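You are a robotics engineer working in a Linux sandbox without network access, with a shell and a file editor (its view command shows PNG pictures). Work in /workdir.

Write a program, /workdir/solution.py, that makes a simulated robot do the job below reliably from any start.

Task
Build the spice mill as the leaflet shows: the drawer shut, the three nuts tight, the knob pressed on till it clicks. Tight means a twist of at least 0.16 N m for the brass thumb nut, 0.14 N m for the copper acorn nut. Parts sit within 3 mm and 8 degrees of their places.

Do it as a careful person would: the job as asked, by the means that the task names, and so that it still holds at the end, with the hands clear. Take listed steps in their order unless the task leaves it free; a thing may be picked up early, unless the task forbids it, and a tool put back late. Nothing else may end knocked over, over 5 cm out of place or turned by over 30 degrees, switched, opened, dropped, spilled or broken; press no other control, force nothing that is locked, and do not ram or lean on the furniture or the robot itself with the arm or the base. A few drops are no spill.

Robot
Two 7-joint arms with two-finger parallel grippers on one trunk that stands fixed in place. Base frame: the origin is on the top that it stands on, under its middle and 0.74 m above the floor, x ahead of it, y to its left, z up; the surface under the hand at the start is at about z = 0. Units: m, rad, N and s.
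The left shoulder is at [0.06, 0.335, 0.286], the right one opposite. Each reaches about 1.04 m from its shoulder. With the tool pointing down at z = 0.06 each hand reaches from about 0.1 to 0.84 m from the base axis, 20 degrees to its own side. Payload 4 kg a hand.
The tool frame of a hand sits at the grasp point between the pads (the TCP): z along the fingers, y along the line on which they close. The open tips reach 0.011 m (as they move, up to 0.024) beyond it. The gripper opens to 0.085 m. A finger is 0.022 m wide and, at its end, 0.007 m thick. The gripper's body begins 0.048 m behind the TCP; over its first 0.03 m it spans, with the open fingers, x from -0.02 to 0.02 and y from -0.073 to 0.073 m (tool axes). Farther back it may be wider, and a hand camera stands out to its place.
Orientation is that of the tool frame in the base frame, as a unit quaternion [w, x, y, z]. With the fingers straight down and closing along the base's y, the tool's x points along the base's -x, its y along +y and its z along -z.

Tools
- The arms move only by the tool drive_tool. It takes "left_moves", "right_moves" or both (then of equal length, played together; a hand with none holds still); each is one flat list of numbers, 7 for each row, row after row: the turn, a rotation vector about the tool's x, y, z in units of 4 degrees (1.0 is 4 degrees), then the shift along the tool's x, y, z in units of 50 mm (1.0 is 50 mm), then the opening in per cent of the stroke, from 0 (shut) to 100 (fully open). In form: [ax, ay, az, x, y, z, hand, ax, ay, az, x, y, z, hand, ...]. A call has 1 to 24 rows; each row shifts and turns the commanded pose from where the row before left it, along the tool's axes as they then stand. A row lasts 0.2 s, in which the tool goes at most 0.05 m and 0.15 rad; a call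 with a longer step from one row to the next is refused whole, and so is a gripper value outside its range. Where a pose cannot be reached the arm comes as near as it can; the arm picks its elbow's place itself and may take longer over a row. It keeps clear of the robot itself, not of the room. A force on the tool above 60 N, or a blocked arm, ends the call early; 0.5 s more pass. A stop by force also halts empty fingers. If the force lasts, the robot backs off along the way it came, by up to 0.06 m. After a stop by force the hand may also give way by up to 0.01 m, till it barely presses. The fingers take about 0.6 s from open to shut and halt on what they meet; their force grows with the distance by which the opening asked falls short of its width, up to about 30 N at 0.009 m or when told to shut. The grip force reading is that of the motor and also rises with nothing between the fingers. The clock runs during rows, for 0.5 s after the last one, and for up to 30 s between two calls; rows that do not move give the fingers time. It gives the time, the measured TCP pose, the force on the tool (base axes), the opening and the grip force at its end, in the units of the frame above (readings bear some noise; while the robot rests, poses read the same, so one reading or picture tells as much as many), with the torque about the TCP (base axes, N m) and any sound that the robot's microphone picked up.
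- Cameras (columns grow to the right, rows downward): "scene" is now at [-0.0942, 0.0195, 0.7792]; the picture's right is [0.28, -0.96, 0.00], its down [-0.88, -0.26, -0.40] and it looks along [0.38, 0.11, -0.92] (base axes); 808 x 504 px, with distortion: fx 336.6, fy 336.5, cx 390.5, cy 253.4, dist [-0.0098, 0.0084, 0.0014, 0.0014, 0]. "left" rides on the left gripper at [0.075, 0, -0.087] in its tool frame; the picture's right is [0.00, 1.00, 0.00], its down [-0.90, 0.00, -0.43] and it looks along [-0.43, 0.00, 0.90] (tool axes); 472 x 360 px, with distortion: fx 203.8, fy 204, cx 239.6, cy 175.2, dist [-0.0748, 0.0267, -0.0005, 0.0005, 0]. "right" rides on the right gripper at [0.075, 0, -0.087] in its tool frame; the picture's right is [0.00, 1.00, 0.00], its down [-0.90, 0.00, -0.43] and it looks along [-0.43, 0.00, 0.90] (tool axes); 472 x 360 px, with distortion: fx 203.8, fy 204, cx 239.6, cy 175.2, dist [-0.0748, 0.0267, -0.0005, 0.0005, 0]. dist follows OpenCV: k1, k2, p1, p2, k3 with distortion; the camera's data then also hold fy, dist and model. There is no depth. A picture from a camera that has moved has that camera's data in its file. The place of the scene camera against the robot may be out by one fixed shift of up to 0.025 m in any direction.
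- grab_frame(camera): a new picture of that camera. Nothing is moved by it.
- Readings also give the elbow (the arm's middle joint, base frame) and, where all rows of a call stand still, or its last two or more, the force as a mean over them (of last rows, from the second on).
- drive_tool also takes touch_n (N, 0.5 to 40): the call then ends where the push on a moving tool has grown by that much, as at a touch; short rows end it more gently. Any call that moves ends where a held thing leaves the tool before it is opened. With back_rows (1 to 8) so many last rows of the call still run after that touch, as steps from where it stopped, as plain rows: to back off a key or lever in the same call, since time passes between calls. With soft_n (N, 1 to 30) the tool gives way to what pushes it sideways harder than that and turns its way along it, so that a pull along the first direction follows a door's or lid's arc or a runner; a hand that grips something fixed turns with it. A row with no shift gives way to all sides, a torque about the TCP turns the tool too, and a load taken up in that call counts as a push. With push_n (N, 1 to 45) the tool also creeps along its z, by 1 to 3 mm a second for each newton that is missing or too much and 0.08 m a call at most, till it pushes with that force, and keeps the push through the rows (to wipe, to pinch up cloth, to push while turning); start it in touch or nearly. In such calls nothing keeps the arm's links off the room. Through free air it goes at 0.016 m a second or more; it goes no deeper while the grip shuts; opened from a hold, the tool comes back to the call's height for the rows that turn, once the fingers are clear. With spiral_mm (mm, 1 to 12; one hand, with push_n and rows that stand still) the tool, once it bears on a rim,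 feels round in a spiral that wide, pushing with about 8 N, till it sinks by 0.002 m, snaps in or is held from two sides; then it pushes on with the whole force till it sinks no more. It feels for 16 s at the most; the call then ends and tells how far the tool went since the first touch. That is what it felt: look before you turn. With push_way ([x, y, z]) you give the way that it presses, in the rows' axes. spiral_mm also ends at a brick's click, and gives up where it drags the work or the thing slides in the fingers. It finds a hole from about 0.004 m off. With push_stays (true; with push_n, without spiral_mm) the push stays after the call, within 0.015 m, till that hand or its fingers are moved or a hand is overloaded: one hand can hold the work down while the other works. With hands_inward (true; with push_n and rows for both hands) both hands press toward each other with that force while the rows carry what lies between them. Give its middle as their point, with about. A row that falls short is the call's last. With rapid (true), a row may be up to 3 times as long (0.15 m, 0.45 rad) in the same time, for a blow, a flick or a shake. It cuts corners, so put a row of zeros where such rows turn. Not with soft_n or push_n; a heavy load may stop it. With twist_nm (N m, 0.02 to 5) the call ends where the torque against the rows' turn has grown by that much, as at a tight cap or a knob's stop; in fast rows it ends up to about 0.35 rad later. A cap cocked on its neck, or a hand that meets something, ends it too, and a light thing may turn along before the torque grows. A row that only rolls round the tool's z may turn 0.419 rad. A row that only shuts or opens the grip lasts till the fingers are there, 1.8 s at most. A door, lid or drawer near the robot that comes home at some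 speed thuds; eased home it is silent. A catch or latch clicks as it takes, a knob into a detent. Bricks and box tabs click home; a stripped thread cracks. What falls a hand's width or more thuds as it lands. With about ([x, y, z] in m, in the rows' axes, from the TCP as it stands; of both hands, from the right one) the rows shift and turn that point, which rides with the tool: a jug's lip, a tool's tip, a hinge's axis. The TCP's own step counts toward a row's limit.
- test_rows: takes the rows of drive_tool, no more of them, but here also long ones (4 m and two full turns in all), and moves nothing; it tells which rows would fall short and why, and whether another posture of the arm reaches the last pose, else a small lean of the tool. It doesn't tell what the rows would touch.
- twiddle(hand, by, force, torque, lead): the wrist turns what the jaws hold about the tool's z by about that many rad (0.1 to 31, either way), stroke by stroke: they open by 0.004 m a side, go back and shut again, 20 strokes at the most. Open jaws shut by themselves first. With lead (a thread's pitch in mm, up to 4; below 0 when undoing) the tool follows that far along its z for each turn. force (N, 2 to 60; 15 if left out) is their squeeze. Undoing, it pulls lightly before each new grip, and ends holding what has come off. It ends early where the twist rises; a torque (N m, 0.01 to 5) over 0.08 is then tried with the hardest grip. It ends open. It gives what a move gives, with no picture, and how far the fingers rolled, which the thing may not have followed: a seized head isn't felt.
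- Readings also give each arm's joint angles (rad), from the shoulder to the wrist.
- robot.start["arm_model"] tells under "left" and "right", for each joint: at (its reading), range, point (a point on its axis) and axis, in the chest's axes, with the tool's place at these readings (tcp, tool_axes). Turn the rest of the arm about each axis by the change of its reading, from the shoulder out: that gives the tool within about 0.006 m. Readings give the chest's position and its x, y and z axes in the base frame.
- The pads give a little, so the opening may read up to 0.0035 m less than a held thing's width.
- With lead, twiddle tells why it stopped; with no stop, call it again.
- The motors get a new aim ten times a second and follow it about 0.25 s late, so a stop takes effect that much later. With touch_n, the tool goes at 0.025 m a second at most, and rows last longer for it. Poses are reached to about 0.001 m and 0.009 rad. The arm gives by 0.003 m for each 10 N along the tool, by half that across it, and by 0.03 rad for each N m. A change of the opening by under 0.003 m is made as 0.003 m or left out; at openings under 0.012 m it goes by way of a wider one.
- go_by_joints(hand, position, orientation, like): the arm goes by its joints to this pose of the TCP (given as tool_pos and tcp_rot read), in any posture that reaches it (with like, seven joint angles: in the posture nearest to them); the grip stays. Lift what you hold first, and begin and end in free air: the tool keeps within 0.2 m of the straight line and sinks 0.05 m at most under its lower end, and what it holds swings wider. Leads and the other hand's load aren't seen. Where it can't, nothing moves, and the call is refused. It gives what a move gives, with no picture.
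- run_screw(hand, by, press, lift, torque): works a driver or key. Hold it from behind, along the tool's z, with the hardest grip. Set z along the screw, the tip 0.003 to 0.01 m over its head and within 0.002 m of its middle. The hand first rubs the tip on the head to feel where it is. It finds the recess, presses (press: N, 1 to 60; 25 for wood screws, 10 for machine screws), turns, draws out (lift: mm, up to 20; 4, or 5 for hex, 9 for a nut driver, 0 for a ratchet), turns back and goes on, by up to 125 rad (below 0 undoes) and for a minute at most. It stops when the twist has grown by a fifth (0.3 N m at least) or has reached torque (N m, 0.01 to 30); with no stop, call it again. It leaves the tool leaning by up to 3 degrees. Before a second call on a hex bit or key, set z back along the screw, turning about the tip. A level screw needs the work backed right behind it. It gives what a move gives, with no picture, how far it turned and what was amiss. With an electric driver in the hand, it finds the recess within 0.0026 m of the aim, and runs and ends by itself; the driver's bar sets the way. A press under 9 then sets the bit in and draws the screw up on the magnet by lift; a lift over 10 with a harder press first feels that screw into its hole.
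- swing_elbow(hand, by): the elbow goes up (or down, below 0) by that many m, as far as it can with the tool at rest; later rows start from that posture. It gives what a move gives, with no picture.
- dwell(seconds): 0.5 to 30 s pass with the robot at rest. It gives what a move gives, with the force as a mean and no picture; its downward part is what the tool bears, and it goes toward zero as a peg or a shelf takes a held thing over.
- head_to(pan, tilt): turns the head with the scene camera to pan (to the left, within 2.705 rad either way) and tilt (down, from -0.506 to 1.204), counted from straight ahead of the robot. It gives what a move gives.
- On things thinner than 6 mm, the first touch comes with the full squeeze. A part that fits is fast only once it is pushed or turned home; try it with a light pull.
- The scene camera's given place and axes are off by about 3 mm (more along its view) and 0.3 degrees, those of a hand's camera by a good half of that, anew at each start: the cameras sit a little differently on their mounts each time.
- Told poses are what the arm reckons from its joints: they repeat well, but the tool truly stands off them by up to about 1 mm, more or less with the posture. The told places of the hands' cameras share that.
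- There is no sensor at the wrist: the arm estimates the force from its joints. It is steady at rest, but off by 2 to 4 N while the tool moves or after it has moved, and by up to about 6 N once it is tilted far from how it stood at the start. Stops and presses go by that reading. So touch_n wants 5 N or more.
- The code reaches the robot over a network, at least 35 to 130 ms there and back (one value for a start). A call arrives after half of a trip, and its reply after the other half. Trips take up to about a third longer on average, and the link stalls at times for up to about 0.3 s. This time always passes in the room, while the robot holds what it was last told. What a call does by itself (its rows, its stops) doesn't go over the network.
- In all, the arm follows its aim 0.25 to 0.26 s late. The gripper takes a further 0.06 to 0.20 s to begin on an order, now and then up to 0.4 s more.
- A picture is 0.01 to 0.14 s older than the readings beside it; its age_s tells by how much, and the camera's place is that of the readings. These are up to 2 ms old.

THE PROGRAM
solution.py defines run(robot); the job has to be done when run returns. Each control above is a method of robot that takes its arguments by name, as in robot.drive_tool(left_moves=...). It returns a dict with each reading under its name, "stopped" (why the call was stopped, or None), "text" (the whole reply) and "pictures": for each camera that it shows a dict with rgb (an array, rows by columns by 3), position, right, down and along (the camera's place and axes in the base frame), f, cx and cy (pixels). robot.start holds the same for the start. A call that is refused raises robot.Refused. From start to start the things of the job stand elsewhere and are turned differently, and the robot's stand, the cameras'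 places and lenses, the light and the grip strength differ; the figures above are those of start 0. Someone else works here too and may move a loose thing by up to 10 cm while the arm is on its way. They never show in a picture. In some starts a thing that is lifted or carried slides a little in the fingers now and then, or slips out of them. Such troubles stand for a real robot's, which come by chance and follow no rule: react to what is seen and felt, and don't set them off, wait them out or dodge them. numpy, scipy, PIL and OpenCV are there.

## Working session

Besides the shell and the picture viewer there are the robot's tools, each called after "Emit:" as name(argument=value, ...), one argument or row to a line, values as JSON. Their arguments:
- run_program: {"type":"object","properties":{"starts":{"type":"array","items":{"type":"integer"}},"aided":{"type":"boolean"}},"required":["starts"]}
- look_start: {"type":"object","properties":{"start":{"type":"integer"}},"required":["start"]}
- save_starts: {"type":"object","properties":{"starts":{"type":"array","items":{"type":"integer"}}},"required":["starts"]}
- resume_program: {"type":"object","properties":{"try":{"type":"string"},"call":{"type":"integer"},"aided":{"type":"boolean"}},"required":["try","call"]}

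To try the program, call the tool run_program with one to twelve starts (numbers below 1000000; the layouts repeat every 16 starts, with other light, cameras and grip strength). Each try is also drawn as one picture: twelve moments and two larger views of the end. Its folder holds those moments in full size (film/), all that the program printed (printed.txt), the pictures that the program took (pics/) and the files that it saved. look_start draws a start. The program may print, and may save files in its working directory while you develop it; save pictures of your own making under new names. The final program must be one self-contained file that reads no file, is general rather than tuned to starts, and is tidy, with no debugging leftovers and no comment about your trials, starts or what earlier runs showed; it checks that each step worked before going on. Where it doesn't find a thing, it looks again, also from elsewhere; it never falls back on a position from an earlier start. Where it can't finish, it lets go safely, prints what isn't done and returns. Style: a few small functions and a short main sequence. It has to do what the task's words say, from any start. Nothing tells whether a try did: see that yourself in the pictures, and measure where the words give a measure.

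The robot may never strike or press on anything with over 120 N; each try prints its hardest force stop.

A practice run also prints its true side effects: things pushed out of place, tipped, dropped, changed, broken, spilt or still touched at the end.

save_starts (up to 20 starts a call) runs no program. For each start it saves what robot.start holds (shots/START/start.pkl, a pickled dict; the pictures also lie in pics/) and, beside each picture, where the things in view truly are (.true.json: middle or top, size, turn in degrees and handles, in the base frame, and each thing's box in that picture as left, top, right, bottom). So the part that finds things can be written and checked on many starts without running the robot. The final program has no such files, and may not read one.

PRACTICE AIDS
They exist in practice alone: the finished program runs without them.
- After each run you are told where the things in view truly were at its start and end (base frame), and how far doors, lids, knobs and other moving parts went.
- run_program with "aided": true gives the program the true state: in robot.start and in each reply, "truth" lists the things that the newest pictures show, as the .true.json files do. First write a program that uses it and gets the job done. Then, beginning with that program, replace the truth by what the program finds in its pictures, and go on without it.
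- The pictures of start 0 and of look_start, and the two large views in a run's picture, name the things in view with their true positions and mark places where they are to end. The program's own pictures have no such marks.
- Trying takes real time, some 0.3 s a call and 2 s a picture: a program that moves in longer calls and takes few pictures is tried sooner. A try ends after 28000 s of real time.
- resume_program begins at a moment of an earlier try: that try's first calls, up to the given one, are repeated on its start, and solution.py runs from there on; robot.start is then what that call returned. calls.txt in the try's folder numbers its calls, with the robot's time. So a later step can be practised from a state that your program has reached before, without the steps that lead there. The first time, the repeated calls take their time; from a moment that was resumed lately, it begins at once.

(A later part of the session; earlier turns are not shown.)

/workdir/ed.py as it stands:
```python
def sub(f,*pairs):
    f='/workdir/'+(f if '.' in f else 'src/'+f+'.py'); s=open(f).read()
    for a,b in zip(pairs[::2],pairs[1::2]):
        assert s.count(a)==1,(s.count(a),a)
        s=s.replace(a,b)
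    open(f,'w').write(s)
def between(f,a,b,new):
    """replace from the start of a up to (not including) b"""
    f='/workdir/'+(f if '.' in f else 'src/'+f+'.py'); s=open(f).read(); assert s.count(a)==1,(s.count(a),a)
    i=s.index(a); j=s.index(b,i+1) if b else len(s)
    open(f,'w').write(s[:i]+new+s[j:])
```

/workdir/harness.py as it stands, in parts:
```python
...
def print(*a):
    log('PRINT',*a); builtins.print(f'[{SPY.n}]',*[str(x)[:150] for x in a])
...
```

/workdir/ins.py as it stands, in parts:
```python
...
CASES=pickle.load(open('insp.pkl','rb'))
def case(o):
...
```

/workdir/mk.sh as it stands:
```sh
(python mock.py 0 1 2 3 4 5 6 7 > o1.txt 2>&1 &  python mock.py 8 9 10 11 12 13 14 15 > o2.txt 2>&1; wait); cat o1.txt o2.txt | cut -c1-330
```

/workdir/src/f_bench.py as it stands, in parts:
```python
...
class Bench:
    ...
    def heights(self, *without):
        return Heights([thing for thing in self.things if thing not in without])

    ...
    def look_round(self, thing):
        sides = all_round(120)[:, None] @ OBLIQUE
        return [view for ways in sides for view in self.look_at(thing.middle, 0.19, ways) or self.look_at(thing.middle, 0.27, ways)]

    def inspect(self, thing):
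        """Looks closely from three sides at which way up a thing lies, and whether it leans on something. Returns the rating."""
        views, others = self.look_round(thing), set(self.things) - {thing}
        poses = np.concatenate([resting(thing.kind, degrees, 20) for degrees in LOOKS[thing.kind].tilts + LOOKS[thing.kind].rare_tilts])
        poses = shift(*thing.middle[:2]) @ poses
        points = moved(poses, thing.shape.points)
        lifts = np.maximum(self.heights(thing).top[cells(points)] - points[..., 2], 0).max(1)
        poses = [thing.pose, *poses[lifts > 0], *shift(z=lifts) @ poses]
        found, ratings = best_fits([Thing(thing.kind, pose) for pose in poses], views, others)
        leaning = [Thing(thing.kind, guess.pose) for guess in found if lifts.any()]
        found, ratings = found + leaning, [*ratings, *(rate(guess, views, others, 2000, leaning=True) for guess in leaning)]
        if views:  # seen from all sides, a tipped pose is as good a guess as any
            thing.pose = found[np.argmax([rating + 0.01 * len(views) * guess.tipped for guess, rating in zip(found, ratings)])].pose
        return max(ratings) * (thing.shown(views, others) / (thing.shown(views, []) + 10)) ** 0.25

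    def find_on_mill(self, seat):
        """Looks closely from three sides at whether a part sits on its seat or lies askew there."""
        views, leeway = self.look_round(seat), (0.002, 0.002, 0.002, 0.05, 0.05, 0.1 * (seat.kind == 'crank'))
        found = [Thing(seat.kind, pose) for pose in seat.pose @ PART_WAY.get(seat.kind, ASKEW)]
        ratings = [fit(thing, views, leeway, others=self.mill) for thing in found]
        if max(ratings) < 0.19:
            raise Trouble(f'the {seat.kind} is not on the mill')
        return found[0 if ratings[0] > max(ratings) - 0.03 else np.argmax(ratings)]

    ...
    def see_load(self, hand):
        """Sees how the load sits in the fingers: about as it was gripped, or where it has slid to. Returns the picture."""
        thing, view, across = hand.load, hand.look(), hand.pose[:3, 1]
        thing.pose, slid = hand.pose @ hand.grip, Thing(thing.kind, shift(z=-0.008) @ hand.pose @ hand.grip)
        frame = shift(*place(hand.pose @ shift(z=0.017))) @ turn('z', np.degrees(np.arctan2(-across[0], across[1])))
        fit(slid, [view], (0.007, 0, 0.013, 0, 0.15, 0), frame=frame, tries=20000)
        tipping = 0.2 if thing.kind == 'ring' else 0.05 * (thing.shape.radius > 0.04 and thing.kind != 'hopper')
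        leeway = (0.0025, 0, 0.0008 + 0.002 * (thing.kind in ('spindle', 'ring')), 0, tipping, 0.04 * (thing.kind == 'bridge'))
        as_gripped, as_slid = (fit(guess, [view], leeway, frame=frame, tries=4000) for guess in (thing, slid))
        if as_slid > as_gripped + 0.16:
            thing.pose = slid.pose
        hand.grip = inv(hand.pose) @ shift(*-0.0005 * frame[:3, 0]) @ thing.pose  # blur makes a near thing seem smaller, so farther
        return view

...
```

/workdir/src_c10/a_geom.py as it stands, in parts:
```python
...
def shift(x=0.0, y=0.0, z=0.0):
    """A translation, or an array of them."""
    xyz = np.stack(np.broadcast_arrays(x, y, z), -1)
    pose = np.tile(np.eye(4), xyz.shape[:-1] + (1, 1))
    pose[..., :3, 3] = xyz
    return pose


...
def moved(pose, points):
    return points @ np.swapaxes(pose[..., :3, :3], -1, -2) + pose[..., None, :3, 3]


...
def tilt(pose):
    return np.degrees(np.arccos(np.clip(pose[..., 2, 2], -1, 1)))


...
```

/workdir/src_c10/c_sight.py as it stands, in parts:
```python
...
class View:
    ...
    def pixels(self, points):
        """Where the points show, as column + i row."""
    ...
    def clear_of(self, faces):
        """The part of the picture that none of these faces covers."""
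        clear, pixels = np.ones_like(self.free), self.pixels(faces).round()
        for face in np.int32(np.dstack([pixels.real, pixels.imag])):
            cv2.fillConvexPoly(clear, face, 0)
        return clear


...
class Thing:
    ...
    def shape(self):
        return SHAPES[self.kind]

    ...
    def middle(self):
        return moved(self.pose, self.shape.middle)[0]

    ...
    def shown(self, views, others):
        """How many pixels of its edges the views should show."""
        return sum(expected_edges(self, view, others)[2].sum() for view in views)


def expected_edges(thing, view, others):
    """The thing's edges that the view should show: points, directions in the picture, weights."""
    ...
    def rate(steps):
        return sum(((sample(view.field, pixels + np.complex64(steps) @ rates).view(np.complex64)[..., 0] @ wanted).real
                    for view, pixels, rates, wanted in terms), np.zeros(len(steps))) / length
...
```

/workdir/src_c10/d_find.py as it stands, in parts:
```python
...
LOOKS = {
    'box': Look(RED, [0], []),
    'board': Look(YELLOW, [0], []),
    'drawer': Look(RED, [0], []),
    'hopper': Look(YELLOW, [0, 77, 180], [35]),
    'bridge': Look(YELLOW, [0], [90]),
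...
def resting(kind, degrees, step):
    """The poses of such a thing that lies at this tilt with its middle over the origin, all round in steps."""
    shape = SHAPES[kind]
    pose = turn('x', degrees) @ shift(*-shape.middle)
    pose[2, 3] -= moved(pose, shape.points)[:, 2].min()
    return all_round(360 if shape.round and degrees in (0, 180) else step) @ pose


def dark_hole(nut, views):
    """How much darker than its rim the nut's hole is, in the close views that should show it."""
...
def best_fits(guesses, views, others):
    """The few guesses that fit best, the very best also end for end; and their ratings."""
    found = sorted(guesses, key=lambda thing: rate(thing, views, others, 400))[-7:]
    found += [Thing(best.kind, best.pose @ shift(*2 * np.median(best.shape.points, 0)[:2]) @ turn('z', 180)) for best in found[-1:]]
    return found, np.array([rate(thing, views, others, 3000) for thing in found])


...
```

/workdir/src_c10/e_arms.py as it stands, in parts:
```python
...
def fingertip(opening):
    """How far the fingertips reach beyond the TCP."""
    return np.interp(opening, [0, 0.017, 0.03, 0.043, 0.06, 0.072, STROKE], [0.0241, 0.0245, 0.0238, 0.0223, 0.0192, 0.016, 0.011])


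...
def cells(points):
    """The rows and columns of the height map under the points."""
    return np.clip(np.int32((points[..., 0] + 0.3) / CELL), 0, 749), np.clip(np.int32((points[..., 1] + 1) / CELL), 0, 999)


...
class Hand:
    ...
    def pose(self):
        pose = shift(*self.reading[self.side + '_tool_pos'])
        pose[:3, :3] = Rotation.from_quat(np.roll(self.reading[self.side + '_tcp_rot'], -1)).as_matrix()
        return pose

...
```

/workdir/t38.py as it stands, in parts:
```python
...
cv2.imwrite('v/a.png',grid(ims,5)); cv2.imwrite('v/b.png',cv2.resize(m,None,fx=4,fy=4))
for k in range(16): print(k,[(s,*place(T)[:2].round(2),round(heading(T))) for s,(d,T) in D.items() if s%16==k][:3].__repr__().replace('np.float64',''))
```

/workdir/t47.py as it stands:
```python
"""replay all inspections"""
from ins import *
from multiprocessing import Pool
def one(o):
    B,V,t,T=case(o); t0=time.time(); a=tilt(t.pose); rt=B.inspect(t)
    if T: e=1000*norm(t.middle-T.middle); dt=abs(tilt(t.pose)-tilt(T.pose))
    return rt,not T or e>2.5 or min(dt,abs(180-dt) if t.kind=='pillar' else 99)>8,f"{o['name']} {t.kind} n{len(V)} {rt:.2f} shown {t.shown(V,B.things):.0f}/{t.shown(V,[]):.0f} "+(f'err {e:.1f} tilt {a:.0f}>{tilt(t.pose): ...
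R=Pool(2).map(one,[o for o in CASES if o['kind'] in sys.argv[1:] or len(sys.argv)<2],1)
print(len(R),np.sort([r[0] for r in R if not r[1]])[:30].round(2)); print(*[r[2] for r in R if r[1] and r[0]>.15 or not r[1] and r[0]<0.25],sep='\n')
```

```bash
cd /workdir && cp -r src src_c11a && cat > e1.py <<'EOF'
from ed import *
between('f_bench', "    def inspect(self, thing):", "    def find_on_mill(self, seat):", '''    def try_all_ways_up(self, thing, views, others):
        """Gives the thing the pose that fits the views best, lying or leaning on something. Returns the rating."""
        poses = np.concatenate([resting(thing.kind, degrees, 20) for degrees in LOOKS[thing.kind].tilts + LOOKS[thing.kind].rare_tilts])
        poses = shift(*thing.middle[:2]) @ poses
        points = moved(poses, thing.shape.points)
        lifts = np.maximum(self.heights(thing).top[cells(points)] - points[..., 2], 0).max(1)
        poses = [thing.pose, *poses[lifts > 0], *shift(z=lifts) @ poses]
        found, ratings = best_fits([Thing(thing.kind, pose) for pose in poses], views, others)
        leaning = [Thing(thing.kind, guess.pose) for guess in found if lifts.any()]
        found, ratings = found + leaning, [*ratings, *(rate(guess, views, others, 2000, leaning=True) for guess in leaning)]
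        if views:  # seen from all sides, a tipped pose is as good a guess as any
            thing.pose = found[np.argmax([rating + 0.01 * len(views) * guess.tipped for guess, rating in zip(found, ratings)])].pose
        return max(ratings)

    def inspect(self, thing):
        """Looks closely from three sides at how a thing lies. Returns the rating."""
        views, others, supposed = self.look_round(thing), set(self.things) - {thing}, thing.middle
        rating = self.try_all_ways_up(thing, views, others)
        if norm(thing.middle - supposed) > 0.004:
            rating = self.try_all_ways_up(thing, views, others)
        return rating * (thing.shown(views, others) / (thing.shown(views, []) + 10)) ** 0.25

''')
sub('f_bench', """        if as_slid > as_gripped + 0.16:
""", """        x, _, z = moved(inv(hand.pose), slid.points).T
        if as_slid > as_gripped + 0.16 and ((abs(x) < 0.011) & (z < fingertip(hand.opening))).any():
""")
EOF
cat ed.py; python e1.py; diff src_c11a/f_bench.py src/f_bench.py; time python t47.py 'thumb nut' 'acorn nut'
```

```text
def sub(f,*pairs):
    f='/workdir/'+(f if '.' in f else 'src/'+f+'.py'); s=open(f).read()
    for a,b in zip(pairs[::2],pairs[1::2]):
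        assert s.count(a)==1,(s.count(a),a)
        s=s.replace(a,b)
    open(f,'w').write(s)
def between(f,a,b,new):
    """replace from the start of a up to (not including) b"""
    f='/workdir/'+(f if '.' in f else 'src/'+f+'.py'); s=open(f).read(); assert s.count(a)==1,(s.count(a),a)
    i=s.index(a); j=s.index(b,i+1) if b else len(s)
    open(f,'w').write(s[:i]+new+s[j:])
138,140c138,139
<     def inspect(self, thing):
<         """Looks closely from three sides at which way up a thing lies, and whether it leans on something. Returns the rating."""
<         views, others = self.look_round(thing), set(self.things) - {thing}
---
>     def try_all_ways_up(self, thing, views, others):
>         """Gives the thing the pose that fits the views best, lying or leaning on something. Returns the rating."""
151c150,158
<         return max(ratings) * (thing.shown(views, others) / (thing.shown(views, []) + 10)) ** 0.25
---
>         return max(ratings)
> 
>     def inspect(self, thing):
>         """Looks closely from three sides at how a thing lies. Returns the rating."""
>         views, others, supposed = self.look_round(thing), set(self.things) - {thing}, thing.middle
>         rating = self.try_all_ways_up(thing, views, others)
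>         if norm(thing.middle - supposed) > 0.004:
>             rating = self.try_all_ways_up(thing, views, others)
>         return rating * (thing.shown(views, others) / (thing.shown(views, []) + 10)) ** 0.25
314c321,322
<         if as_slid > as_gripped + 0.16:
---
>         x, _, z = moved(inv(hand.pose), slid.points).T
>         if as_slid > as_gripped + 0.16 and ((abs(x) < 0.011) & (z < fingertip(hand.opening))).any():
79 [0.28 0.28 0.29 0.3  0.3  0.3  0.3  0.31 0.31 0.33 0.34 0.34 0.34 0.35 0.35 0.35 0.35 0.35 0.36 0.36 0.36 0.38 0.39 0.39 0.39 0.4  0.41 0.42 0.42 0.42]
034_start54 p133 acorn nut n3 0.30 shown 269/269 err 0.7 tilt 90>91/105 0s
038_start66 p113 thumb nut n3 0.41 shown 312/312 err 1.2 tilt 61>89/80 1s
038_start69 p183 acorn nut n3 0.16 shown 254/254 no truth [ 0.19 -0.17  0.06] 2s
038_start69 p206 acorn nut n3 0.23 shown 229/276 no truth [ 0.46 -0.22  0.01] 2s
038_start79 p77 acorn nut n3 0.20 shown 83/241 no truth [ 0.62 -0.    0.07] 2s
038_start79 p80 acorn nut n3 0.16 shown 290/290 no truth [ 0.38 -0.02  0.02] 2s
052_start111 p106 thumb nut n1 0.19 shown 81/81 no truth [0.45 0.08 0.07] 0s
052_start111 p133 thumb nut n1 0.18 shown 82/82 no truth [0.45 0.08 0.07] 0s
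052_start111 p149 thumb nut n1 0.17 shown 82/82 no truth [0.45 0.08 0.07] 0s
052_start111 p170 thumb nut n1 0.19 shown 82/82 no truth [0.45 0.08 0.07] 0s
056_start111 p28 thumb nut n3 0.39 shown 234/234 err 3.2 tilt 85>0/62 1s
real	0m27.395s
user	0m52.058s
sys	0m0.859s
```

```bash
cd /workdir && cat ins.py; cat > t60.py <<'EOF'
from ins import *
o=[o for o in CASES if o['name'].startswith('056_start111 p28')][0]
B,V,t,T=case(o); others=set(B.things)-{t}
print(t.middle,T.middle,tilt(T.pose))
T2=Thing(T.kind,T.pose.copy()); print('truth rate',rate(T2,V,others,3000),T2.middle,tilt(T2.pose), dark_hole(T2,V))
for k in range(3):
    r=B.try_all_ways_up(t,V,others); print(r,t.middle,tilt(t.pose))
for deg in (0,62,90,135,180):
    G=[Thing(t.kind,p) for p in shift(*t.middle[:2])@resting(t.kind,deg,20)]
    R=[rate(g,V,others,400) for g in G]; print(deg,np.round(R,2))
    R=[rate(g,V,others,3000) for g in G]; print(deg,np.round(R,2))
EOF
python t60.py
```

```text
from dv import *
CASES=pickle.load(open('insp.pkl','rb'))
def case(o):
    V=[]
    for p,X,M,w in o['pics']:
        v=View(p); v.pose=X@M; blank(v,w,X); V.append(v)
    B=Bench.__new__(Bench); B.fixed=[]; B.mill=[]; B.loose=[Thing(a,b) for a,b,c in o['things']]; B.look_round=lambda t:V
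    t=min([t for t in B.loose if t.kind==o['kind'] and norm(t.middle-o['c'])<.01],key=lambda t:norm(t.middle-o['c']),default=None)
    if not t: t=Thing(o['kind'],shift(*o['c'])@shift(*-SHAPES[o['kind']].middle))
    T=min([Thing(k,p) for k,p in o['truth'] if k==o['kind']],key=lambda x:norm(x.middle-o['c']),default=None)
    if T and norm(T.middle-o['c'])>.04: T=None
    return B,V,t,T
[ 0.4997 -0.0564  0.0146] [ 0.492 -0.048  0.01 ] 61.999999999999986
truth rate 0.19966055453890394 [ 0.4937 -0.0497  0.0094] 62.03282528676055 0.0
0.3859851033393863 [ 0.4917 -0.0484  0.0071] 0.0
0.3899257586182857 [ 0.4918 -0.0485  0.0069] 8.537736462515939e-07
0.392383271355986 [ 0.4919 -0.0486  0.0067] 0.0
0 [0.38]
0 [0.39]
62 [0.2  0.17 0.16 0.18 0.17 0.16 0.19 0.22 0.24 0.25 0.24 0.27 0.25 0.18 0.17 0.21 0.18 0.17]
62 [0.2  0.18 0.19 0.2  0.18 0.18 0.2  0.23 0.25 0.27 0.26 0.33 0.33 0.2  0.18 0.21 0.21 0.18]
90 [0.14 0.17 0.2  0.22 0.21 0.2  0.17 0.12 0.12 0.17 0.19 0.22 0.2  0.18 0.2  0.18 0.14 0.11]
90 [0.15 0.19 0.23 0.27 0.23 0.22 0.18 0.13 0.13 0.18 0.22 0.23 0.21 0.2  0.21 0.19 0.15 0.12]
135 [0.18 0.2  0.18 0.17 0.17 0.16 0.14 0.17 0.17 0.15 0.19 0.19 0.16 0.17 0.15 0.16 0.17 0.2 ]
135 [0.21 0.21 0.2  0.21 0.19 0.17 0.15 0.18 0.18 0.17 0.2  0.21 0.18 0.19 0.17 0.17 0.19 0.22]
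180 [0.24]
180 [0.24]
```

```bash
cd /workdir && cat > t60.py <<'EOF'
from ins import *
o=[o for o in CASES if o['name'].startswith('056_start111 p28')][0]
B,V,t,T=case(o)
ims=[]
for (p,X,M,w),v in zip(o['pics'],V):
    c=v.pixels(T.middle[None])[0]; x,y=int(c.real),int(c.imag)
    ims.append(cv2.resize(p['rgb'][y-30:y+30,x-30:x+30],(420,420),interpolation=cv2.INTER_CUBIC))
cv2.imwrite('v1.png',np.hstack(ims)[...,::-1])
EOF
python t60.py
```

```text
(no output)
```

View /workdir/v1.png

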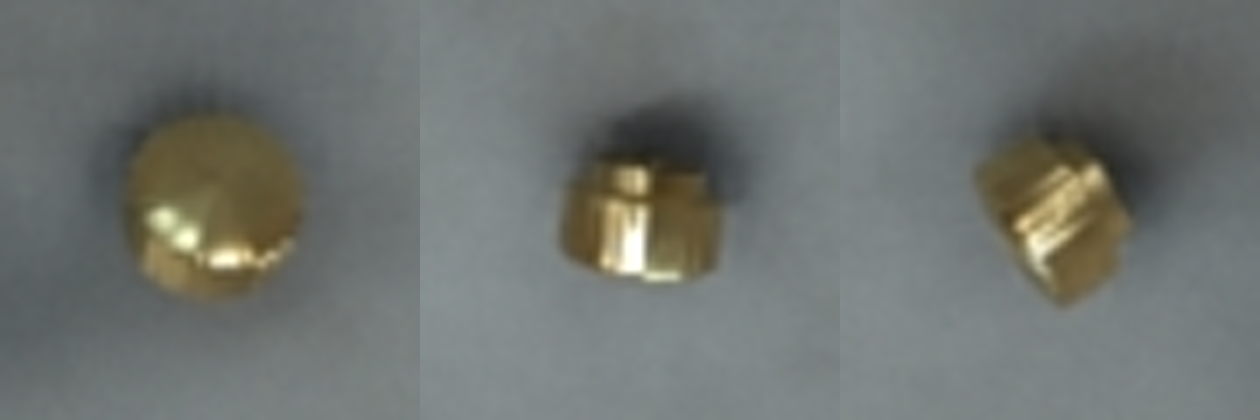

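```bash
cd /workdir && cat > t60.py <<'EOF'
from ins import *
o=[o for o in CASES if o['name'].startswith('056_start111 p28')][0]
B,V,t,T=case(o); others=set(B.things)-{t}
out=[]
for deg in (0,62,75):
    G=[Thing(t.kind,p) for p in shift(*T.middle[:2])@resting(t.kind,deg,10)]
    for k in range(3): R=[rate(g,V,others,3000) for g in G]
    g=G[np.argmax(R)]; print(deg,max(R),g.middle,tilt(g.pose))
    out.append(Thing(g.kind,g.pose))
    for k in range(2): print('  lean',rate(g,V,others,3000,leaning=True),g.middle,tilt(g.pose))
rows=[]
for g in out[:2]:
    ims=[]
    for (p,X,M,w),v in zip(o['pics'],V):
        c=v.pixels(T.middle[None])[0]; x,y=int(c.real),int(c.imag)
        im=cv2.resize(p['rgb'][y-30:y+30,x-30:x+30],(420,420),interpolation=cv2.INTER_CUBIC).copy()
        P=v.pixels(expected_edges(g,v,others)[0])
        for q in P: cv2.circle(im,(int((q.real-x+30.5)*7),int((q.imag-y+30.5)*7)),2,(255,0,0),-1)
        ims.append(im)
    rows.append(np.hstack(ims))
cv2.imwrite('v1.png',np.vstack(rows)[...,::-1])
EOF
python t60.py
```

```text
0 0.38979655807285973 [ 0.4919 -0.0485  0.0069] 0.0
  lean 0.3681721732674448 [ 0.492  -0.0488  0.0063] 2.374475868240117
  lean 0.3684164267749188 [ 0.492  -0.0488  0.0063] 3.0327212666465804
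62 0.3593583649277482 [ 0.4913 -0.0483  0.0085] 62.05324866313354
  lean 0.3303361294712892 [ 0.4913 -0.0483  0.0085] 62.27285441303713
  lean 0.3302389615704143 [ 0.4913 -0.0483  0.0085] 62.164489377627376
75 0.30172420125589594 [ 0.4919 -0.0488  0.008 ] 73.08469983551025
  lean 0.3183732293562743 [ 0.4913 -0.0483  0.0084] 62.48191467881145
  lean 0.33009958882943324 [ 0.4913 -0.0483  0.0086] 62.3264417841093
```

View /workdir/v1.png

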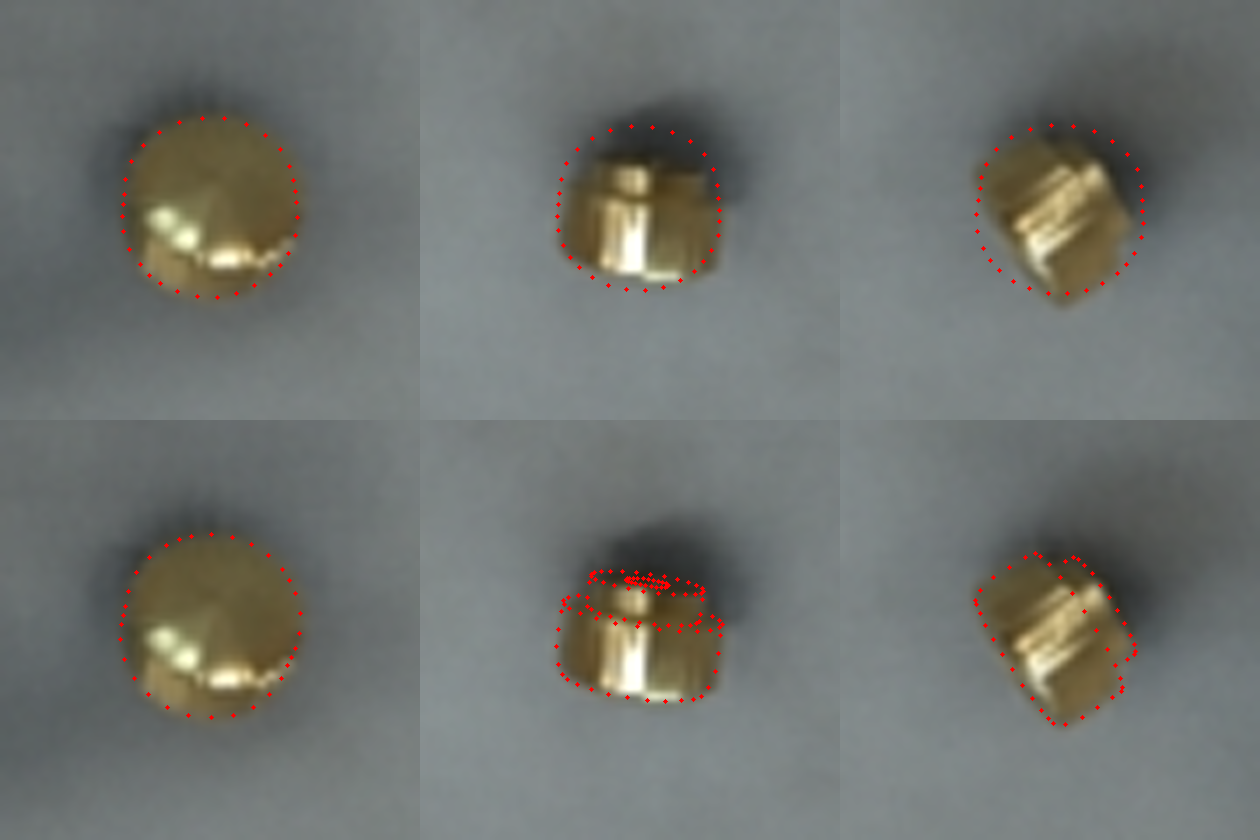

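```bash
cd /workdir && cat > t61.py <<'EOF'
from ins import *
from multiprocessing import Pool
def one(o):
    B,V,t,T=case(o)
    if not T or len(V)<2 or t.kind=='spindle': return None
    others=set(B.things)-{t}; best={}
    for deg in LOOKS[t.kind].tilts+LOOKS[t.kind].rare_tilts:
        P=shift(*T.middle[:2])@resting(t.kind,deg,20); pts=moved(P,t.shape.points)
        P=shift(z=np.maximum(B.heights(t).top[cells(pts)]-pts[...,2],0).max(1))@P
        f,r=best_fits([Thing(t.kind,p) for p in P],V,others)
        best[deg]=max(r)
    if len(best)<2: return None
    return t.kind,round(float(tilt(T.pose))),round(best[0]-max(v for k,v in best.items() if k),2),o['name']
R=[r for r in Pool(2).map(one,CASES,1) if r]
for k in LOOKS:
    print(k,'upright',sorted(r[2] for r in R if r[0]==k and r[1]<15)[:14])
    print(k,'tipped',sorted((r[2],r[1]) for r in R if r[0]==k and r[1]>=25)[-6:])
EOF
time python t61.py | sed 's/np.float64//g'
```

```text
box upright []
box tipped []
board upright []
board tipped []
drawer upright []
drawer tipped []
hopper upright [(0.22), (0.22), (0.24), (0.25), (0.25), (0.27), (0.28)]
hopper tipped []
bridge upright [(0.04), (0.21), (0.21), (0.21), (0.21), (0.21), (0.21), (0.21), (0.22), (0.22), (0.22), (0.26), (0.26), (0.26)]
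bridge tipped [((-0.04), 84), ((-0.04), 84), ((-0.03), 84), ((-0.03), 85), ((-0.02), 84), ((-0.02), 84)]
ring upright [(0.18), (0.2), (0.2), (0.21), (0.22), (0.23), (0.23), (0.24)]
ring tipped [((-0.13), 180)]
spindle upright []
spindle tipped []
crank upright [(0.1), (0.1), (0.1), (0.1), (0.1), (0.11), (0.11), (0.18), (0.2), (0.22), (0.24), (0.25), (0.25), (0.25)]
crank tipped [((-0.16), 90), ((-0.12), 90), ((-0.12), 90), ((-0.12), 90), ((-0.11), 90), ((-0.11), 90)]
knob upright [(0.23), (0.23), (0.25), (0.25), (0.26), (0.26), (0.26), (0.26), (0.27), (0.28), (0.29), (0.29), (0.3), (0.3)]
knob tipped [((-0.3), 72), ((-0.3), 147), ((-0.3), 147), ((-0.28), 147), ((-0.27), 72), ((-0.12), 76)]
pillar upright [(0.18), (0.21), (0.22), (0.24), (0.25), (0.27), (0.33), (0.34), (0.38)]
pillar tipped [((-0.28), 90), ((-0.28), 90), ((-0.27), 90), ((-0.27), 90), ((-0.25), 90), ((-0.15), 90)]
acorn nut upright [(-0.06), (0.11), (0.16), (0.16), (0.17), (0.18), (0.18), (0.18), (0.19), (0.19)]
acorn nut tipped [((-0.11), 105), ((-0.11), 105), ((-0.1), 105), ((-0.1), 105), ((-0.09), 105), ((-0.07), 105)]
thumb nut upright [(-0.03), (-0.03), (-0.01), (0.0), (0.05), (0.06), (0.13), (0.13), (0.13), (0.14), (0.14), (0.14), (0.15), (0.15)]
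thumb nut tipped [((-0.03), 62), ((-0.02), 62), ((-0.01), 62), ((-0.01), 62), ((0.01), 62), ((0.04), 62)]
real	1m33.694s
user	2m56.989s
sys	0m6.769s
```

```bash
cd /workdir && cat > t62.py <<'EOF'
from ins import *
from multiprocessing import Pool
def fill(g,V):
    out=[]
    for v in V:
        inside=(v.free&~v.clear_of(g.triangles))>0
        if inside.sum()>20:
            y=v.colour[inside][:,2]-np.median(v.colour[...,2])
            out.append((y>0.4*np.median(y)).mean())
    return np.mean(out)
def one(o):
    B,V,t,T=case(o)
    if not T or len(V)<2: return None
    others=set(B.things)-{t}; best={}
    for deg in LOOKS[t.kind].tilts+LOOKS[t.kind].rare_tilts:
        P=shift(*T.middle[:2])@resting(t.kind,deg,20); pts=moved(P,t.shape.points)
        P=shift(z=np.maximum(B.heights(t).top[cells(pts)]-pts[...,2],0).max(1))@P
        f,r=best_fits([Thing(t.kind,p) for p in P],V,others)
        best[deg]=f'{max(r):.2f}/{fill(f[np.argmax(r)],V):.2f}'
    return round(float(tilt(T.pose))),o['name'],round(float(T.middle[2]),3),*best.values()
R=[r for r in Pool(2).map(one,[o for o in CASES if o['kind']=='thumb nut'],1) if r]
for r in sorted(R): print(*r)
EOF
time python t62.py | sed 's/np.float64//g'
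```

```text
0 032_start37 p103 0.008 0.46/0.93 0.30/0.92 0.28/0.92 0.20/0.91 0.23/0.92
0 032_start44 p87 0.008 0.48/0.85 0.30/0.85 0.29/0.84 0.30/0.85 0.24/0.85
0 032_start46 p97 0.008 0.39/0.88 0.23/0.87 0.24/0.87 0.26/0.89 0.19/0.87
0 032_start47 p123 0.008 0.55/0.84 0.39/0.84 0.35/0.84 0.28/0.81 0.30/0.84
0 033_start40 p43 0.008 0.48/0.89 0.33/0.90 0.32/0.89 0.25/0.88 0.26/0.87
0 033_start46 p65 0.008 0.41/0.88 0.25/0.86 0.26/0.88 0.26/0.89 0.22/0.89
0 034_start54 p11 0.008 0.44/0.95 0.31/0.95 0.26/0.94 0.27/0.95 0.26/0.95
0 034_start54 p29 0.008 0.46/0.95 0.33/0.95 0.27/0.94 0.27/0.94 0.26/0.94
0 038_start64 p70 0.008 0.49/0.93 0.44/0.94 0.31/0.93 0.23/0.87 0.28/0.92
0 038_start65 p14 0.008 0.06/0.58 0.07/0.52 0.07/0.58 0.03/0.58 0.09/0.66
0 038_start66 p89 0.008 0.48/0.89 0.32/0.90 0.33/0.89 0.23/0.82 0.26/0.90
0 038_start69 p70 0.008 0.55/0.89 0.35/0.90 0.33/0.89 0.35/0.90 0.30/0.88
0 038_start73 p76 0.008 0.44/0.88 0.38/0.88 0.31/0.88 0.28/0.89 0.30/0.84
0 038_start79 p68 0.008 0.45/0.86 0.31/0.87 0.24/0.85 0.25/0.87 0.25/0.85
0 038_start79 p71 0.008 0.52/0.85 0.33/0.86 0.32/0.85 0.26/0.86 0.29/0.86
0 043_start69 p38 0.008 0.53/0.88 0.35/0.88 0.34/0.89 0.34/0.89 0.30/0.87
0 046_start81 p14 0.008 0.06/0.59 0.05/0.54 0.06/0.55 0.01/0.57 0.04/0.55
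0 046_start86 p14 0.008 0.47/0.90 0.34/0.93 0.30/0.91 0.27/0.91 0.25/0.90
0 046_start86 p67 0.008 0.47/0.92 0.31/0.92 0.29/0.92 0.27/0.91 0.25/0.89
0 046_start94 p13 0.008 0.47/0.86 0.29/0.85 0.30/0.86 0.29/0.87 0.24/0.85
0 050_start102 p17 0.008 0.53/0.91 0.38/0.92 0.34/0.92 0.30/0.91 0.29/0.91
0 050_start96 p106 0.008 0.47/0.90 0.29/0.90 0.27/0.90 0.28/0.90 0.29/0.89
0 050_start97 p14 0.008 0.07/0.57 0.05/0.53 0.05/0.54 0.02/0.58 0.08/0.59
0 050_start98 p95 0.008 0.49/0.91 0.32/0.91 0.30/0.90 0.26/0.88 0.27/0.89
0 052_start111 p240 0.008 0.52/0.92 0.35/0.92 0.33/0.93 0.31/0.94 0.29/0.92
0 052_start113 p14 0.008 0.06/0.56 0.07/0.54 0.08/0.54 0.02/0.53 0.09/0.64
62 038_start66 p61 0.01 0.31/0.80 0.34/0.94 0.18/0.86 0.18/0.79 0.20/0.87
62 041_start65 p50 0.01 0.31/0.84 0.33/0.93 0.22/0.87 0.21/0.82 0.20/0.87
62 041_start65 p88 0.01 0.33/0.85 0.34/0.94 0.25/0.85 0.17/0.85 0.21/0.88
62 050_start96 p99 0.01 0.31/0.82 0.35/0.91 0.23/0.84 0.19/0.79 0.21/0.85
62 050_start98 p83 0.01 0.35/0.80 0.34/0.92 0.26/0.84 0.22/0.78 0.25/0.82
62 052_start111 p182 0.01 0.33/0.79 0.35/0.94 0.21/0.80 0.20/0.80 0.20/0.85
62 052_start111 p233 0.01 0.42/0.90 0.44/0.94 0.33/0.92 0.26/0.89 0.26/0.89
62 056_start111 p28 0.01 0.38/0.82 0.34/0.89 0.27/0.83 0.24/0.80 0.22/0.81
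62 056_start111 p41 0.01 0.47/0.97 0.51/0.99 0.46/0.97 0.28/0.97 0.33/0.97
80 038_start66 p113 0.011 0.33/0.89 0.26/0.91 0.41/0.94 0.19/0.86 0.20/0.91
88 038_start66 p64 0.011 0.31/0.86 0.21/0.88 0.41/0.92 0.19/0.86 0.20/0.85
180 038_start64 p72 0.008 0.41/0.85 0.35/0.86 0.27/0.85 0.58/0.86 0.22/0.73
180 038_start65 p78 0.008 0.44/0.89 0.38/0.88 0.33/0.90 0.52/0.90 0.25/0.89
180 038_start65 p81 0.008 0.45/0.88 0.31/0.89 0.21/0.87 0.62/0.89 0.27/0.89
180 041_start65 p34 0.008 0.41/0.88 0.37/0.88 0.31/0.89 0.50/0.89 0.25/0.83
180 041_start65 p37 0.008 0.47/0.88 0.31/0.89 0.28/0.80 0.63/0.88 0.28/0.90
180 041_start65 p85 0.008 0.45/0.89 0.29/0.89 0.29/0.82 0.61/0.89 0.26/0.90
180 052_start111 p202 0.008 0.43/0.89 0.32/0.89 0.28/0.88 0.56/0.89 0.26/0.89
180 052_start111 p223 0.008 0.42/0.88 0.25/0.88 0.29/0.82 0.54/0.89 0.25/0.88
180 056_start111 p21 0.008 0.50/0.89 0.30/0.91 0.29/0.89 0.68/0.89 0.30/0.90
180 056_start111 p6 0.008 0.45/0.88 0.32/0.86 0.30/0.82 0.57/0.89 0.26/0.87
real	0m21.371s
user	0m39.561s
sys	0m1.183s
```

```bash
cd /workdir && python - <<'EOF'
from ed import *
sub('f_bench','rating + 0.01 * len(views) * guess.tipped','rating + 0.017 * len(views) * guess.tipped')
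EOF
time python t47.py
```

```text
415 [0.23 0.25 0.25 0.25 0.26 0.26 0.26 0.27 0.27 0.28 0.28 0.28 0.29 0.29 0.29 0.29 0.29 0.3  0.3  0.3  0.3  0.3  0.3  0.3  0.31 0.31 0.31 0.31 0.31 0.31]
032_start34 p10 spindle n3 0.35 shown 804/840 err 3.7 tilt 99>101/97 1s
032_start40 p10 spindle n3 0.32 shown 861/861 err 2.8 tilt 99>99/97 3s
032_start47 p45 spindle n3 0.37 shown 878/878 err 4.6 tilt 98>99/97 1s
032_start47 p60 spindle n3 0.37 shown 835/835 err 2.7 tilt 98>100/97 1s
032_start51 p9 spindle n2 0.34 shown 569/569 err 2.8 tilt 96>99/97 1s
032_start56 p10 spindle n3 0.30 shown 859/859 err 2.6 tilt 96>100/97 1s
033_start31 p10 spindle n3 0.30 shown 877/877 err 3.2 tilt 101>94/97 3s
033_start31 p25 spindle n3 0.31 shown 881/881 err 2.6 tilt 102>94/97 3s
033_start34 p10 spindle n3 0.35 shown 804/840 err 3.5 tilt 98>101/97 1s
033_start40 p10 spindle n3 0.16 shown 727/727 no truth [0.1  0.16 0.05] 1s
033_start40 p13 knob n3 0.19 shown 333/333 no truth [0.24 0.11 0.01] 0s
033_start56 p29 spindle n3 0.16 shown 710/710 no truth [0.11 0.17 0.06] 1s
033_start56 p32 knob n3 0.19 shown 334/334 no truth [0.24 0.11 0.01] 1s
034_start50 p10 spindle n3 0.29 shown 819/855 err 3.6 tilt 97>102/97 1s
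034_start50 p29 drawer n1 0.32 shown 732/764 err 2.5 tilt 0>6/5 1s
034_start50 p32 spindle n3 0.30 shown 827/863 err 3.5 tilt 100>101/97 1s
034_start54 p133 acorn nut n3 0.30 shown 269/269 err 0.7 tilt 90>91/105 0s
034_start57 p10 spindle n3 0.32 shown 858/858 err 2.7 tilt 92>91/92 1s
038_start64 p61 crank n3 0.25 shown 1036/1036 err 0.7 tilt 0>90/90 1s
038_start64 p78 bridge n3 0.15 shown 1196/1343 no truth [0.36 0.06 0.02] 3s
038_start64 p78 bridge n3 0.15 shown 1196/1343 no truth [0.36 0.06 0.02] 3s
038_start66 p11 spindle n3 0.33 shown 831/860 err 2.5 tilt 98>99/97 1s
038_start66 p43 spindle n3 0.31 shown 871/871 err 2.9 tilt 98>100/97 1s
038_start66 p113 thumb nut n3 0.41 shown 312/312 err 1.2 tilt 61>89/80 1s
038_start66 p150 spindle n3 0.33 shown 862/862 err 3.4 tilt 98>100/97 1s
038_start69 p11 spindle n3 0.33 shown 761/871 err 2.5 tilt 97>98/97 1s
038_start69 p65 pillar n1 0.28 shown 132/132 err 4.1 tilt 90>90/90 0s
038_start69 p74 bridge n3 0.25 shown 1270/1346 err 1.0 tilt 0>86/84 2s
038_start69 p174 knob n2 0.21 shown 229/229 no truth [ 0.24 -0.33  0.01] 1s
038_start69 p183 acorn nut n3 0.16 shown 254/254 no truth [ 0.19 -0.17  0.06] 2s
038_start69 p186 bridge n3 0.23 shown 1286/1313 err 2.4 tilt 0>91/85 3s
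038_start69 p192 bridge n3 0.21 shown 998/1180 no truth [ 0.46 -0.17  0.01] 3s
038_start69 p194 knob n2 0.19 shown 231/231 no truth [ 0.24 -0.33  0.01] 1s
038_start69 p199 knob n3 0.18 shown 189/329 no truth [0.42 0.09 0.07] 2s
038_start69 p206 acorn nut n3 0.23 shown 229/276 no truth [ 0.46 -0.22  0.01] 2s
038_start73 p73 thumb nut n1 0.36 shown 79/79 err 2.8 tilt 0>62/0 1s
038_start79 p11 spindle n3 0.36 shown 837/853 err 2.6 tilt 92>98/97 2s
038_start79 p57 spindle n3 0.35 shown 849/866 err 2.7 tilt 95>98/97 2s
038_start79 p77 acorn nut n3 0.20 shown 83/241 no truth [ 0.62 -0.    0.07] 2s
038_start79 p80 acorn nut n3 0.16 shown 290/290 no truth [ 0.38 -0.02  0.02] 2s
039_start64 p28 crank n3 0.25 shown 1033/1033 err 0.6 tilt 0>90/90 1s
041_start65 p94 pillar n3 0.21 shown 154/414 no truth [ 0.41 -0.27  0.01] 2s
042_start69 p29 knob n1 0.40 shown 104/106 err 5.2 tilt 72>60/73 1s
042_start69 p35 pillar n3 0.17 shown 224/419 no truth [ 0.34 -0.04  0.  ] 2s
042_start69 p51 pillar n3 0.17 shown 240/449 no truth [ 0.34 -0.04  0.  ] 2s
043_start69 p29 knob n1 0.40 shown 98/103 err 5.6 tilt 75>59/73 1s
043_start69 p33 pillar n1 0.26 shown 133/133 err 3.7 tilt 90>90/90 0s
043_start69 p45 bridge n3 0.29 shown 1243/1321 err 2.7 tilt 0>85/84 2s
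043_start69 p46 bridge n1 0.43 shown 232/232 no truth [0.48 0.14 0.13] 1s
043_start69 p50 bridge n3 0.20 shown 568/866 no truth [0.47 0.13 0.  ] 3s
043_start69 p80 knob n1 0.41 shown 95/99 err 5.4 tilt 73>58/73 1s
043_start69 p84 pillar n1 0.29 shown 132/132 err 3.9 tilt 90>90/90 0s
043_start69 p125 pillar n1 0.29 shown 132/132 err 3.6 tilt 90>90/90 1s
043_start69 p132 bridge n3 0.27 shown 1216/1216 err 2.9 tilt 0>96/84 2s
044_start69 p115 bridge n3 0.35 shown 1293/1293 err 2.7 tilt 0>84/84 2s
046_start80 p54 spindle n3 0.37 shown 858/858 err 2.6 tilt 96>100/97 1s
046_start82 p11 spindle n3 0.34 shown 827/852 err 2.5 tilt 94>99/97 3s
046_start83 p12 knob n2 0.33 shown 215/248 no truth [0.24 0.33 0.01] 1s
046_start86 p11 spindle n1 0.36 shown 194/194 no truth [ 0.38 -0.12  0.05] 2s
046_start88 p11 spindle n3 0.31 shown 864/864 err 3.1 tilt 101>100/97 2s
046_start88 p33 spindle n3 0.30 shown 839/839 err 4.4 tilt 96>102/97 3s
046_start94 p10 spindle n2 0.22 shown 108/478 no truth [ 0.13 -0.07  0.  ] 2s
050_start102 p11 spindle n3 0.17 shown 645/645 no truth [ 0.22 -0.25  0.06] 2s
050_start102 p14 knob n3 0.22 shown 334/334 no truth [ 0.36 -0.16  0.01] 0s
050_start102 p24 spindle n1 0.23 shown 39/225 no truth [ 0.41 -0.11  0.01] 1s
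050_start104 p11 spindle n3 0.28 shown 777/777 err 3.8 tilt 97>101/97 2s
050_start96 p28 drawer n2 0.35 shown 1580/1580 err 2.5 tilt 0>0/0 0s
050_start99 p10 spindle n2 0.37 shown 561/561 err 3.8 tilt 100>101/97 2s
050_start99 p12 knob n2 0.34 shown 196/241 no truth [0.24 0.33 0.01] 1s
052_start111 p106 thumb nut n1 0.19 shown 81/81 no truth [0.45 0.08 0.07] 0s
052_start111 p133 thumb nut n1 0.18 shown 82/82 no truth [0.45 0.08 0.07] 0s
052_start111 p149 thumb nut n1 0.17 shown 82/82 no truth [0.45 0.08 0.07] 0s
052_start111 p170 thumb nut n1 0.19 shown 82/82 no truth [0.45 0.08 0.07] 0s
real	3m51.218s
user	7m29.646s
sys	0m6.144s
```

```bash
cd /workdir && python - <<'EOF'
from ed import *
sub('f_bench','rating + 0.017 * len(views) * guess.tipped','rating + 0.025 * (len(views) - 1) * guess.tipped')
EOF
python t47.py 'thumb nut' 'acorn nut'; sh mk.sh
```

```text
79 [0.28 0.28 0.29 0.3  0.3  0.3  0.3  0.31 0.31 0.33 0.34 0.34 0.34 0.35 0.35 0.35 0.35 0.35 0.36 0.36 0.36 0.38 0.39 0.39 0.39 0.39 0.4  0.41 0.42 0.42]
034_start54 p133 acorn nut n3 0.30 shown 269/269 err 0.7 tilt 90>91/105 0s
038_start66 p113 thumb nut n3 0.41 shown 312/312 err 1.2 tilt 61>89/80 1s
038_start69 p183 acorn nut n3 0.16 shown 254/254 no truth [ 0.19 -0.17  0.06] 2s
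038_start69 p206 acorn nut n3 0.23 shown 229/276 no truth [ 0.46 -0.22  0.01] 2s
038_start79 p77 acorn nut n3 0.20 shown 83/241 no truth [ 0.62 -0.    0.07] 2s
038_start79 p80 acorn nut n3 0.16 shown 290/290 no truth [ 0.38 -0.02  0.02] 2s
052_start111 p106 thumb nut n1 0.19 shown 81/81 no truth [0.45 0.08 0.07] 0s
052_start111 p133 thumb nut n1 0.18 shown 82/82 no truth [0.45 0.08 0.07] 0s
052_start111 p149 thumb nut n1 0.17 shown 82/82 no truth [0.45 0.08 0.07] 0s
052_start111 p170 thumb nut n1 0.19 shown 82/82 no truth [0.45 0.08 0.07] 0s
0 15: box:r0 draw:r7/15° draw:l1 spin:l16/9° spin:l7/37° ring:l7/30° hopp:l4/15° pill:r4/15° pill:l3 brid:r3/15° thum:r9/15° thum:r2 thum:l2 cran:l1 acor:r8 acor:l3 knob:r0 sim 1524 cpu 41
1 15: hopp:l0 box:l0 draw:r2 spin:l6/25° ring:l7/30° hopp:l3 pill:l3 pill:l3 brid:r3/15° thum:r2 thum:l2 cran:r9 cran:r1 acor:r12/30° acor:r3 knob:l0 sim 1424 cpu 34
2 15: box:r0 draw:l2 spin:l17/16° spin:r7/37° ring:r7/30° hopp:l4/15° pill:r3 pill:r3/15° brid:r3/15° thum:r2 thum:l2 cran:l1 acor:r3 knob:l0 sim 1422 cpu 33
3 15: spin:r4/6° ring:r0 brid:l0 box:r0 draw:r1 spin:r7/37° ring:l7/30° hopp:r3 pill:l3 pill:l3 brid:l3 thum:l2 thum:l2 cran:r1 acor:r3 knob:l8/15° knob:l0 sim 1538 cpu 36
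4 15: spin:r4/21° acor:r0 box:l0 draw:r1 spin:r10/54° ring:r7/30° hopp:l3 pill:r4/15° pill:r4/15° brid:r3/15° thum:l2 thum:r2 cran:l1 acor:l3 knob:l0 sim 1434 cpu 37
5 15: box:r0 draw:l2 spin:l18/8° spin:r7/37° ring:l7/30° hopp:r3 pill:r3 pill:r3 brid:l3/15° thum:l2 thum:r2 cran:l1 acor:l8 acor:r3 knob:r0 sim 1416 cpu 38
6 15: spin:r3/2° brid:r1 box:l0 draw:l1 spin:r9/54° ring:r7/30° hopp:l3 pill:r3/15° pill:l3 brid:r3 thum:r3 thum:r2 cran:l1 acor:r3 knob:l0 sim 1461 cpu 36
7 15: spin:l3/7° brid:r0 cran:r0 box:r0 draw:l1 spin:l11/17° ring:l7/30° hopp:l4 pill:l3 pill:l3 brid:r3 thum:l3 thum:r2 cran:r1 acor:r3 knob:l0 sim 1433 cpu 37
8 15: box:r2/15° draw:l8/15° draw:r1 spin:r8/22° ring:l7/30° hopp:l3 pill:l3 pill:r3 brid:r3/15° thum:r3 thum:l2 cran:r1 acor:l3 knob:r1 sim 1474 cpu 29
9 15: thum:r0 box:r0 draw:l1 spin:r11/23° ring:r7/30° hopp:r3 pill:r3 pill:r3 brid:r3/15° thum:r3 thum:r2 cran:r1 acor:l8 acor:r3 knob:r0 sim 1345 cpu 31
10 15: hopp:r0 draw:l2 spin:l7/52° ring:l7/30° hopp:r3 pill:l3 pill:r3 brid:r3/15° thum:l2 thum:r9/15° thum:l3 cran:r1 acor:r3 knob:l0 sim 1466 cpu 29
11 15: draw:r1 spin:r7/35° ring:r5/30° hopp:r2/15° pill:r3 pill:r3 brid:l3/15° thum:l13/45° thum:l2 thum:r8/15° thum:l2 cran:r1 acor:l3 knob:r1 sim 1399 cpu 32
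12 15: spin:l3/6° thum:r0 box:l0 draw:r7/15° draw:r1 spin:r8/37° ring:l7/30° hopp:l3 pill:l4/15° pill:l4/15° brid:l3/15° thum:r2 thum:l2 cran:r0 acor:l8 acor:r3 knob:l0 sim 1597 cpu 37
13 15: draw:r0 box:r0 draw:r1 spin:r7/30° ring:l7/30° hopp:l3 pill:r3 pill:r3 brid:l3/15° thum:r2 thum:l2 cran:r2 acor:l8 acor:r3 knob:l0 sim 1502 cpu 32
14 15: spin:r4/30° box:r0 draw:r2 spin:r7/37° ring:l7/30° hopp:r3 pill:r3 pill:l3 brid:l4/15° thum:r2 thum:l2 cran:r1 acor:r9/15° acor:r3 knob:r7/15° knob:r0 sim 1442 cpu 41
15 15: cran:l0 box:r0 draw:l2 spin:r10/54° ring:l7/30° hopp:l5/15° pill:r4/15° pill:l3 brid:r3/15° thum:r2 thum:l2 cran:l1 acor:r3 knob:l7/15° knob:r0 sim 1551 cpu 31
```

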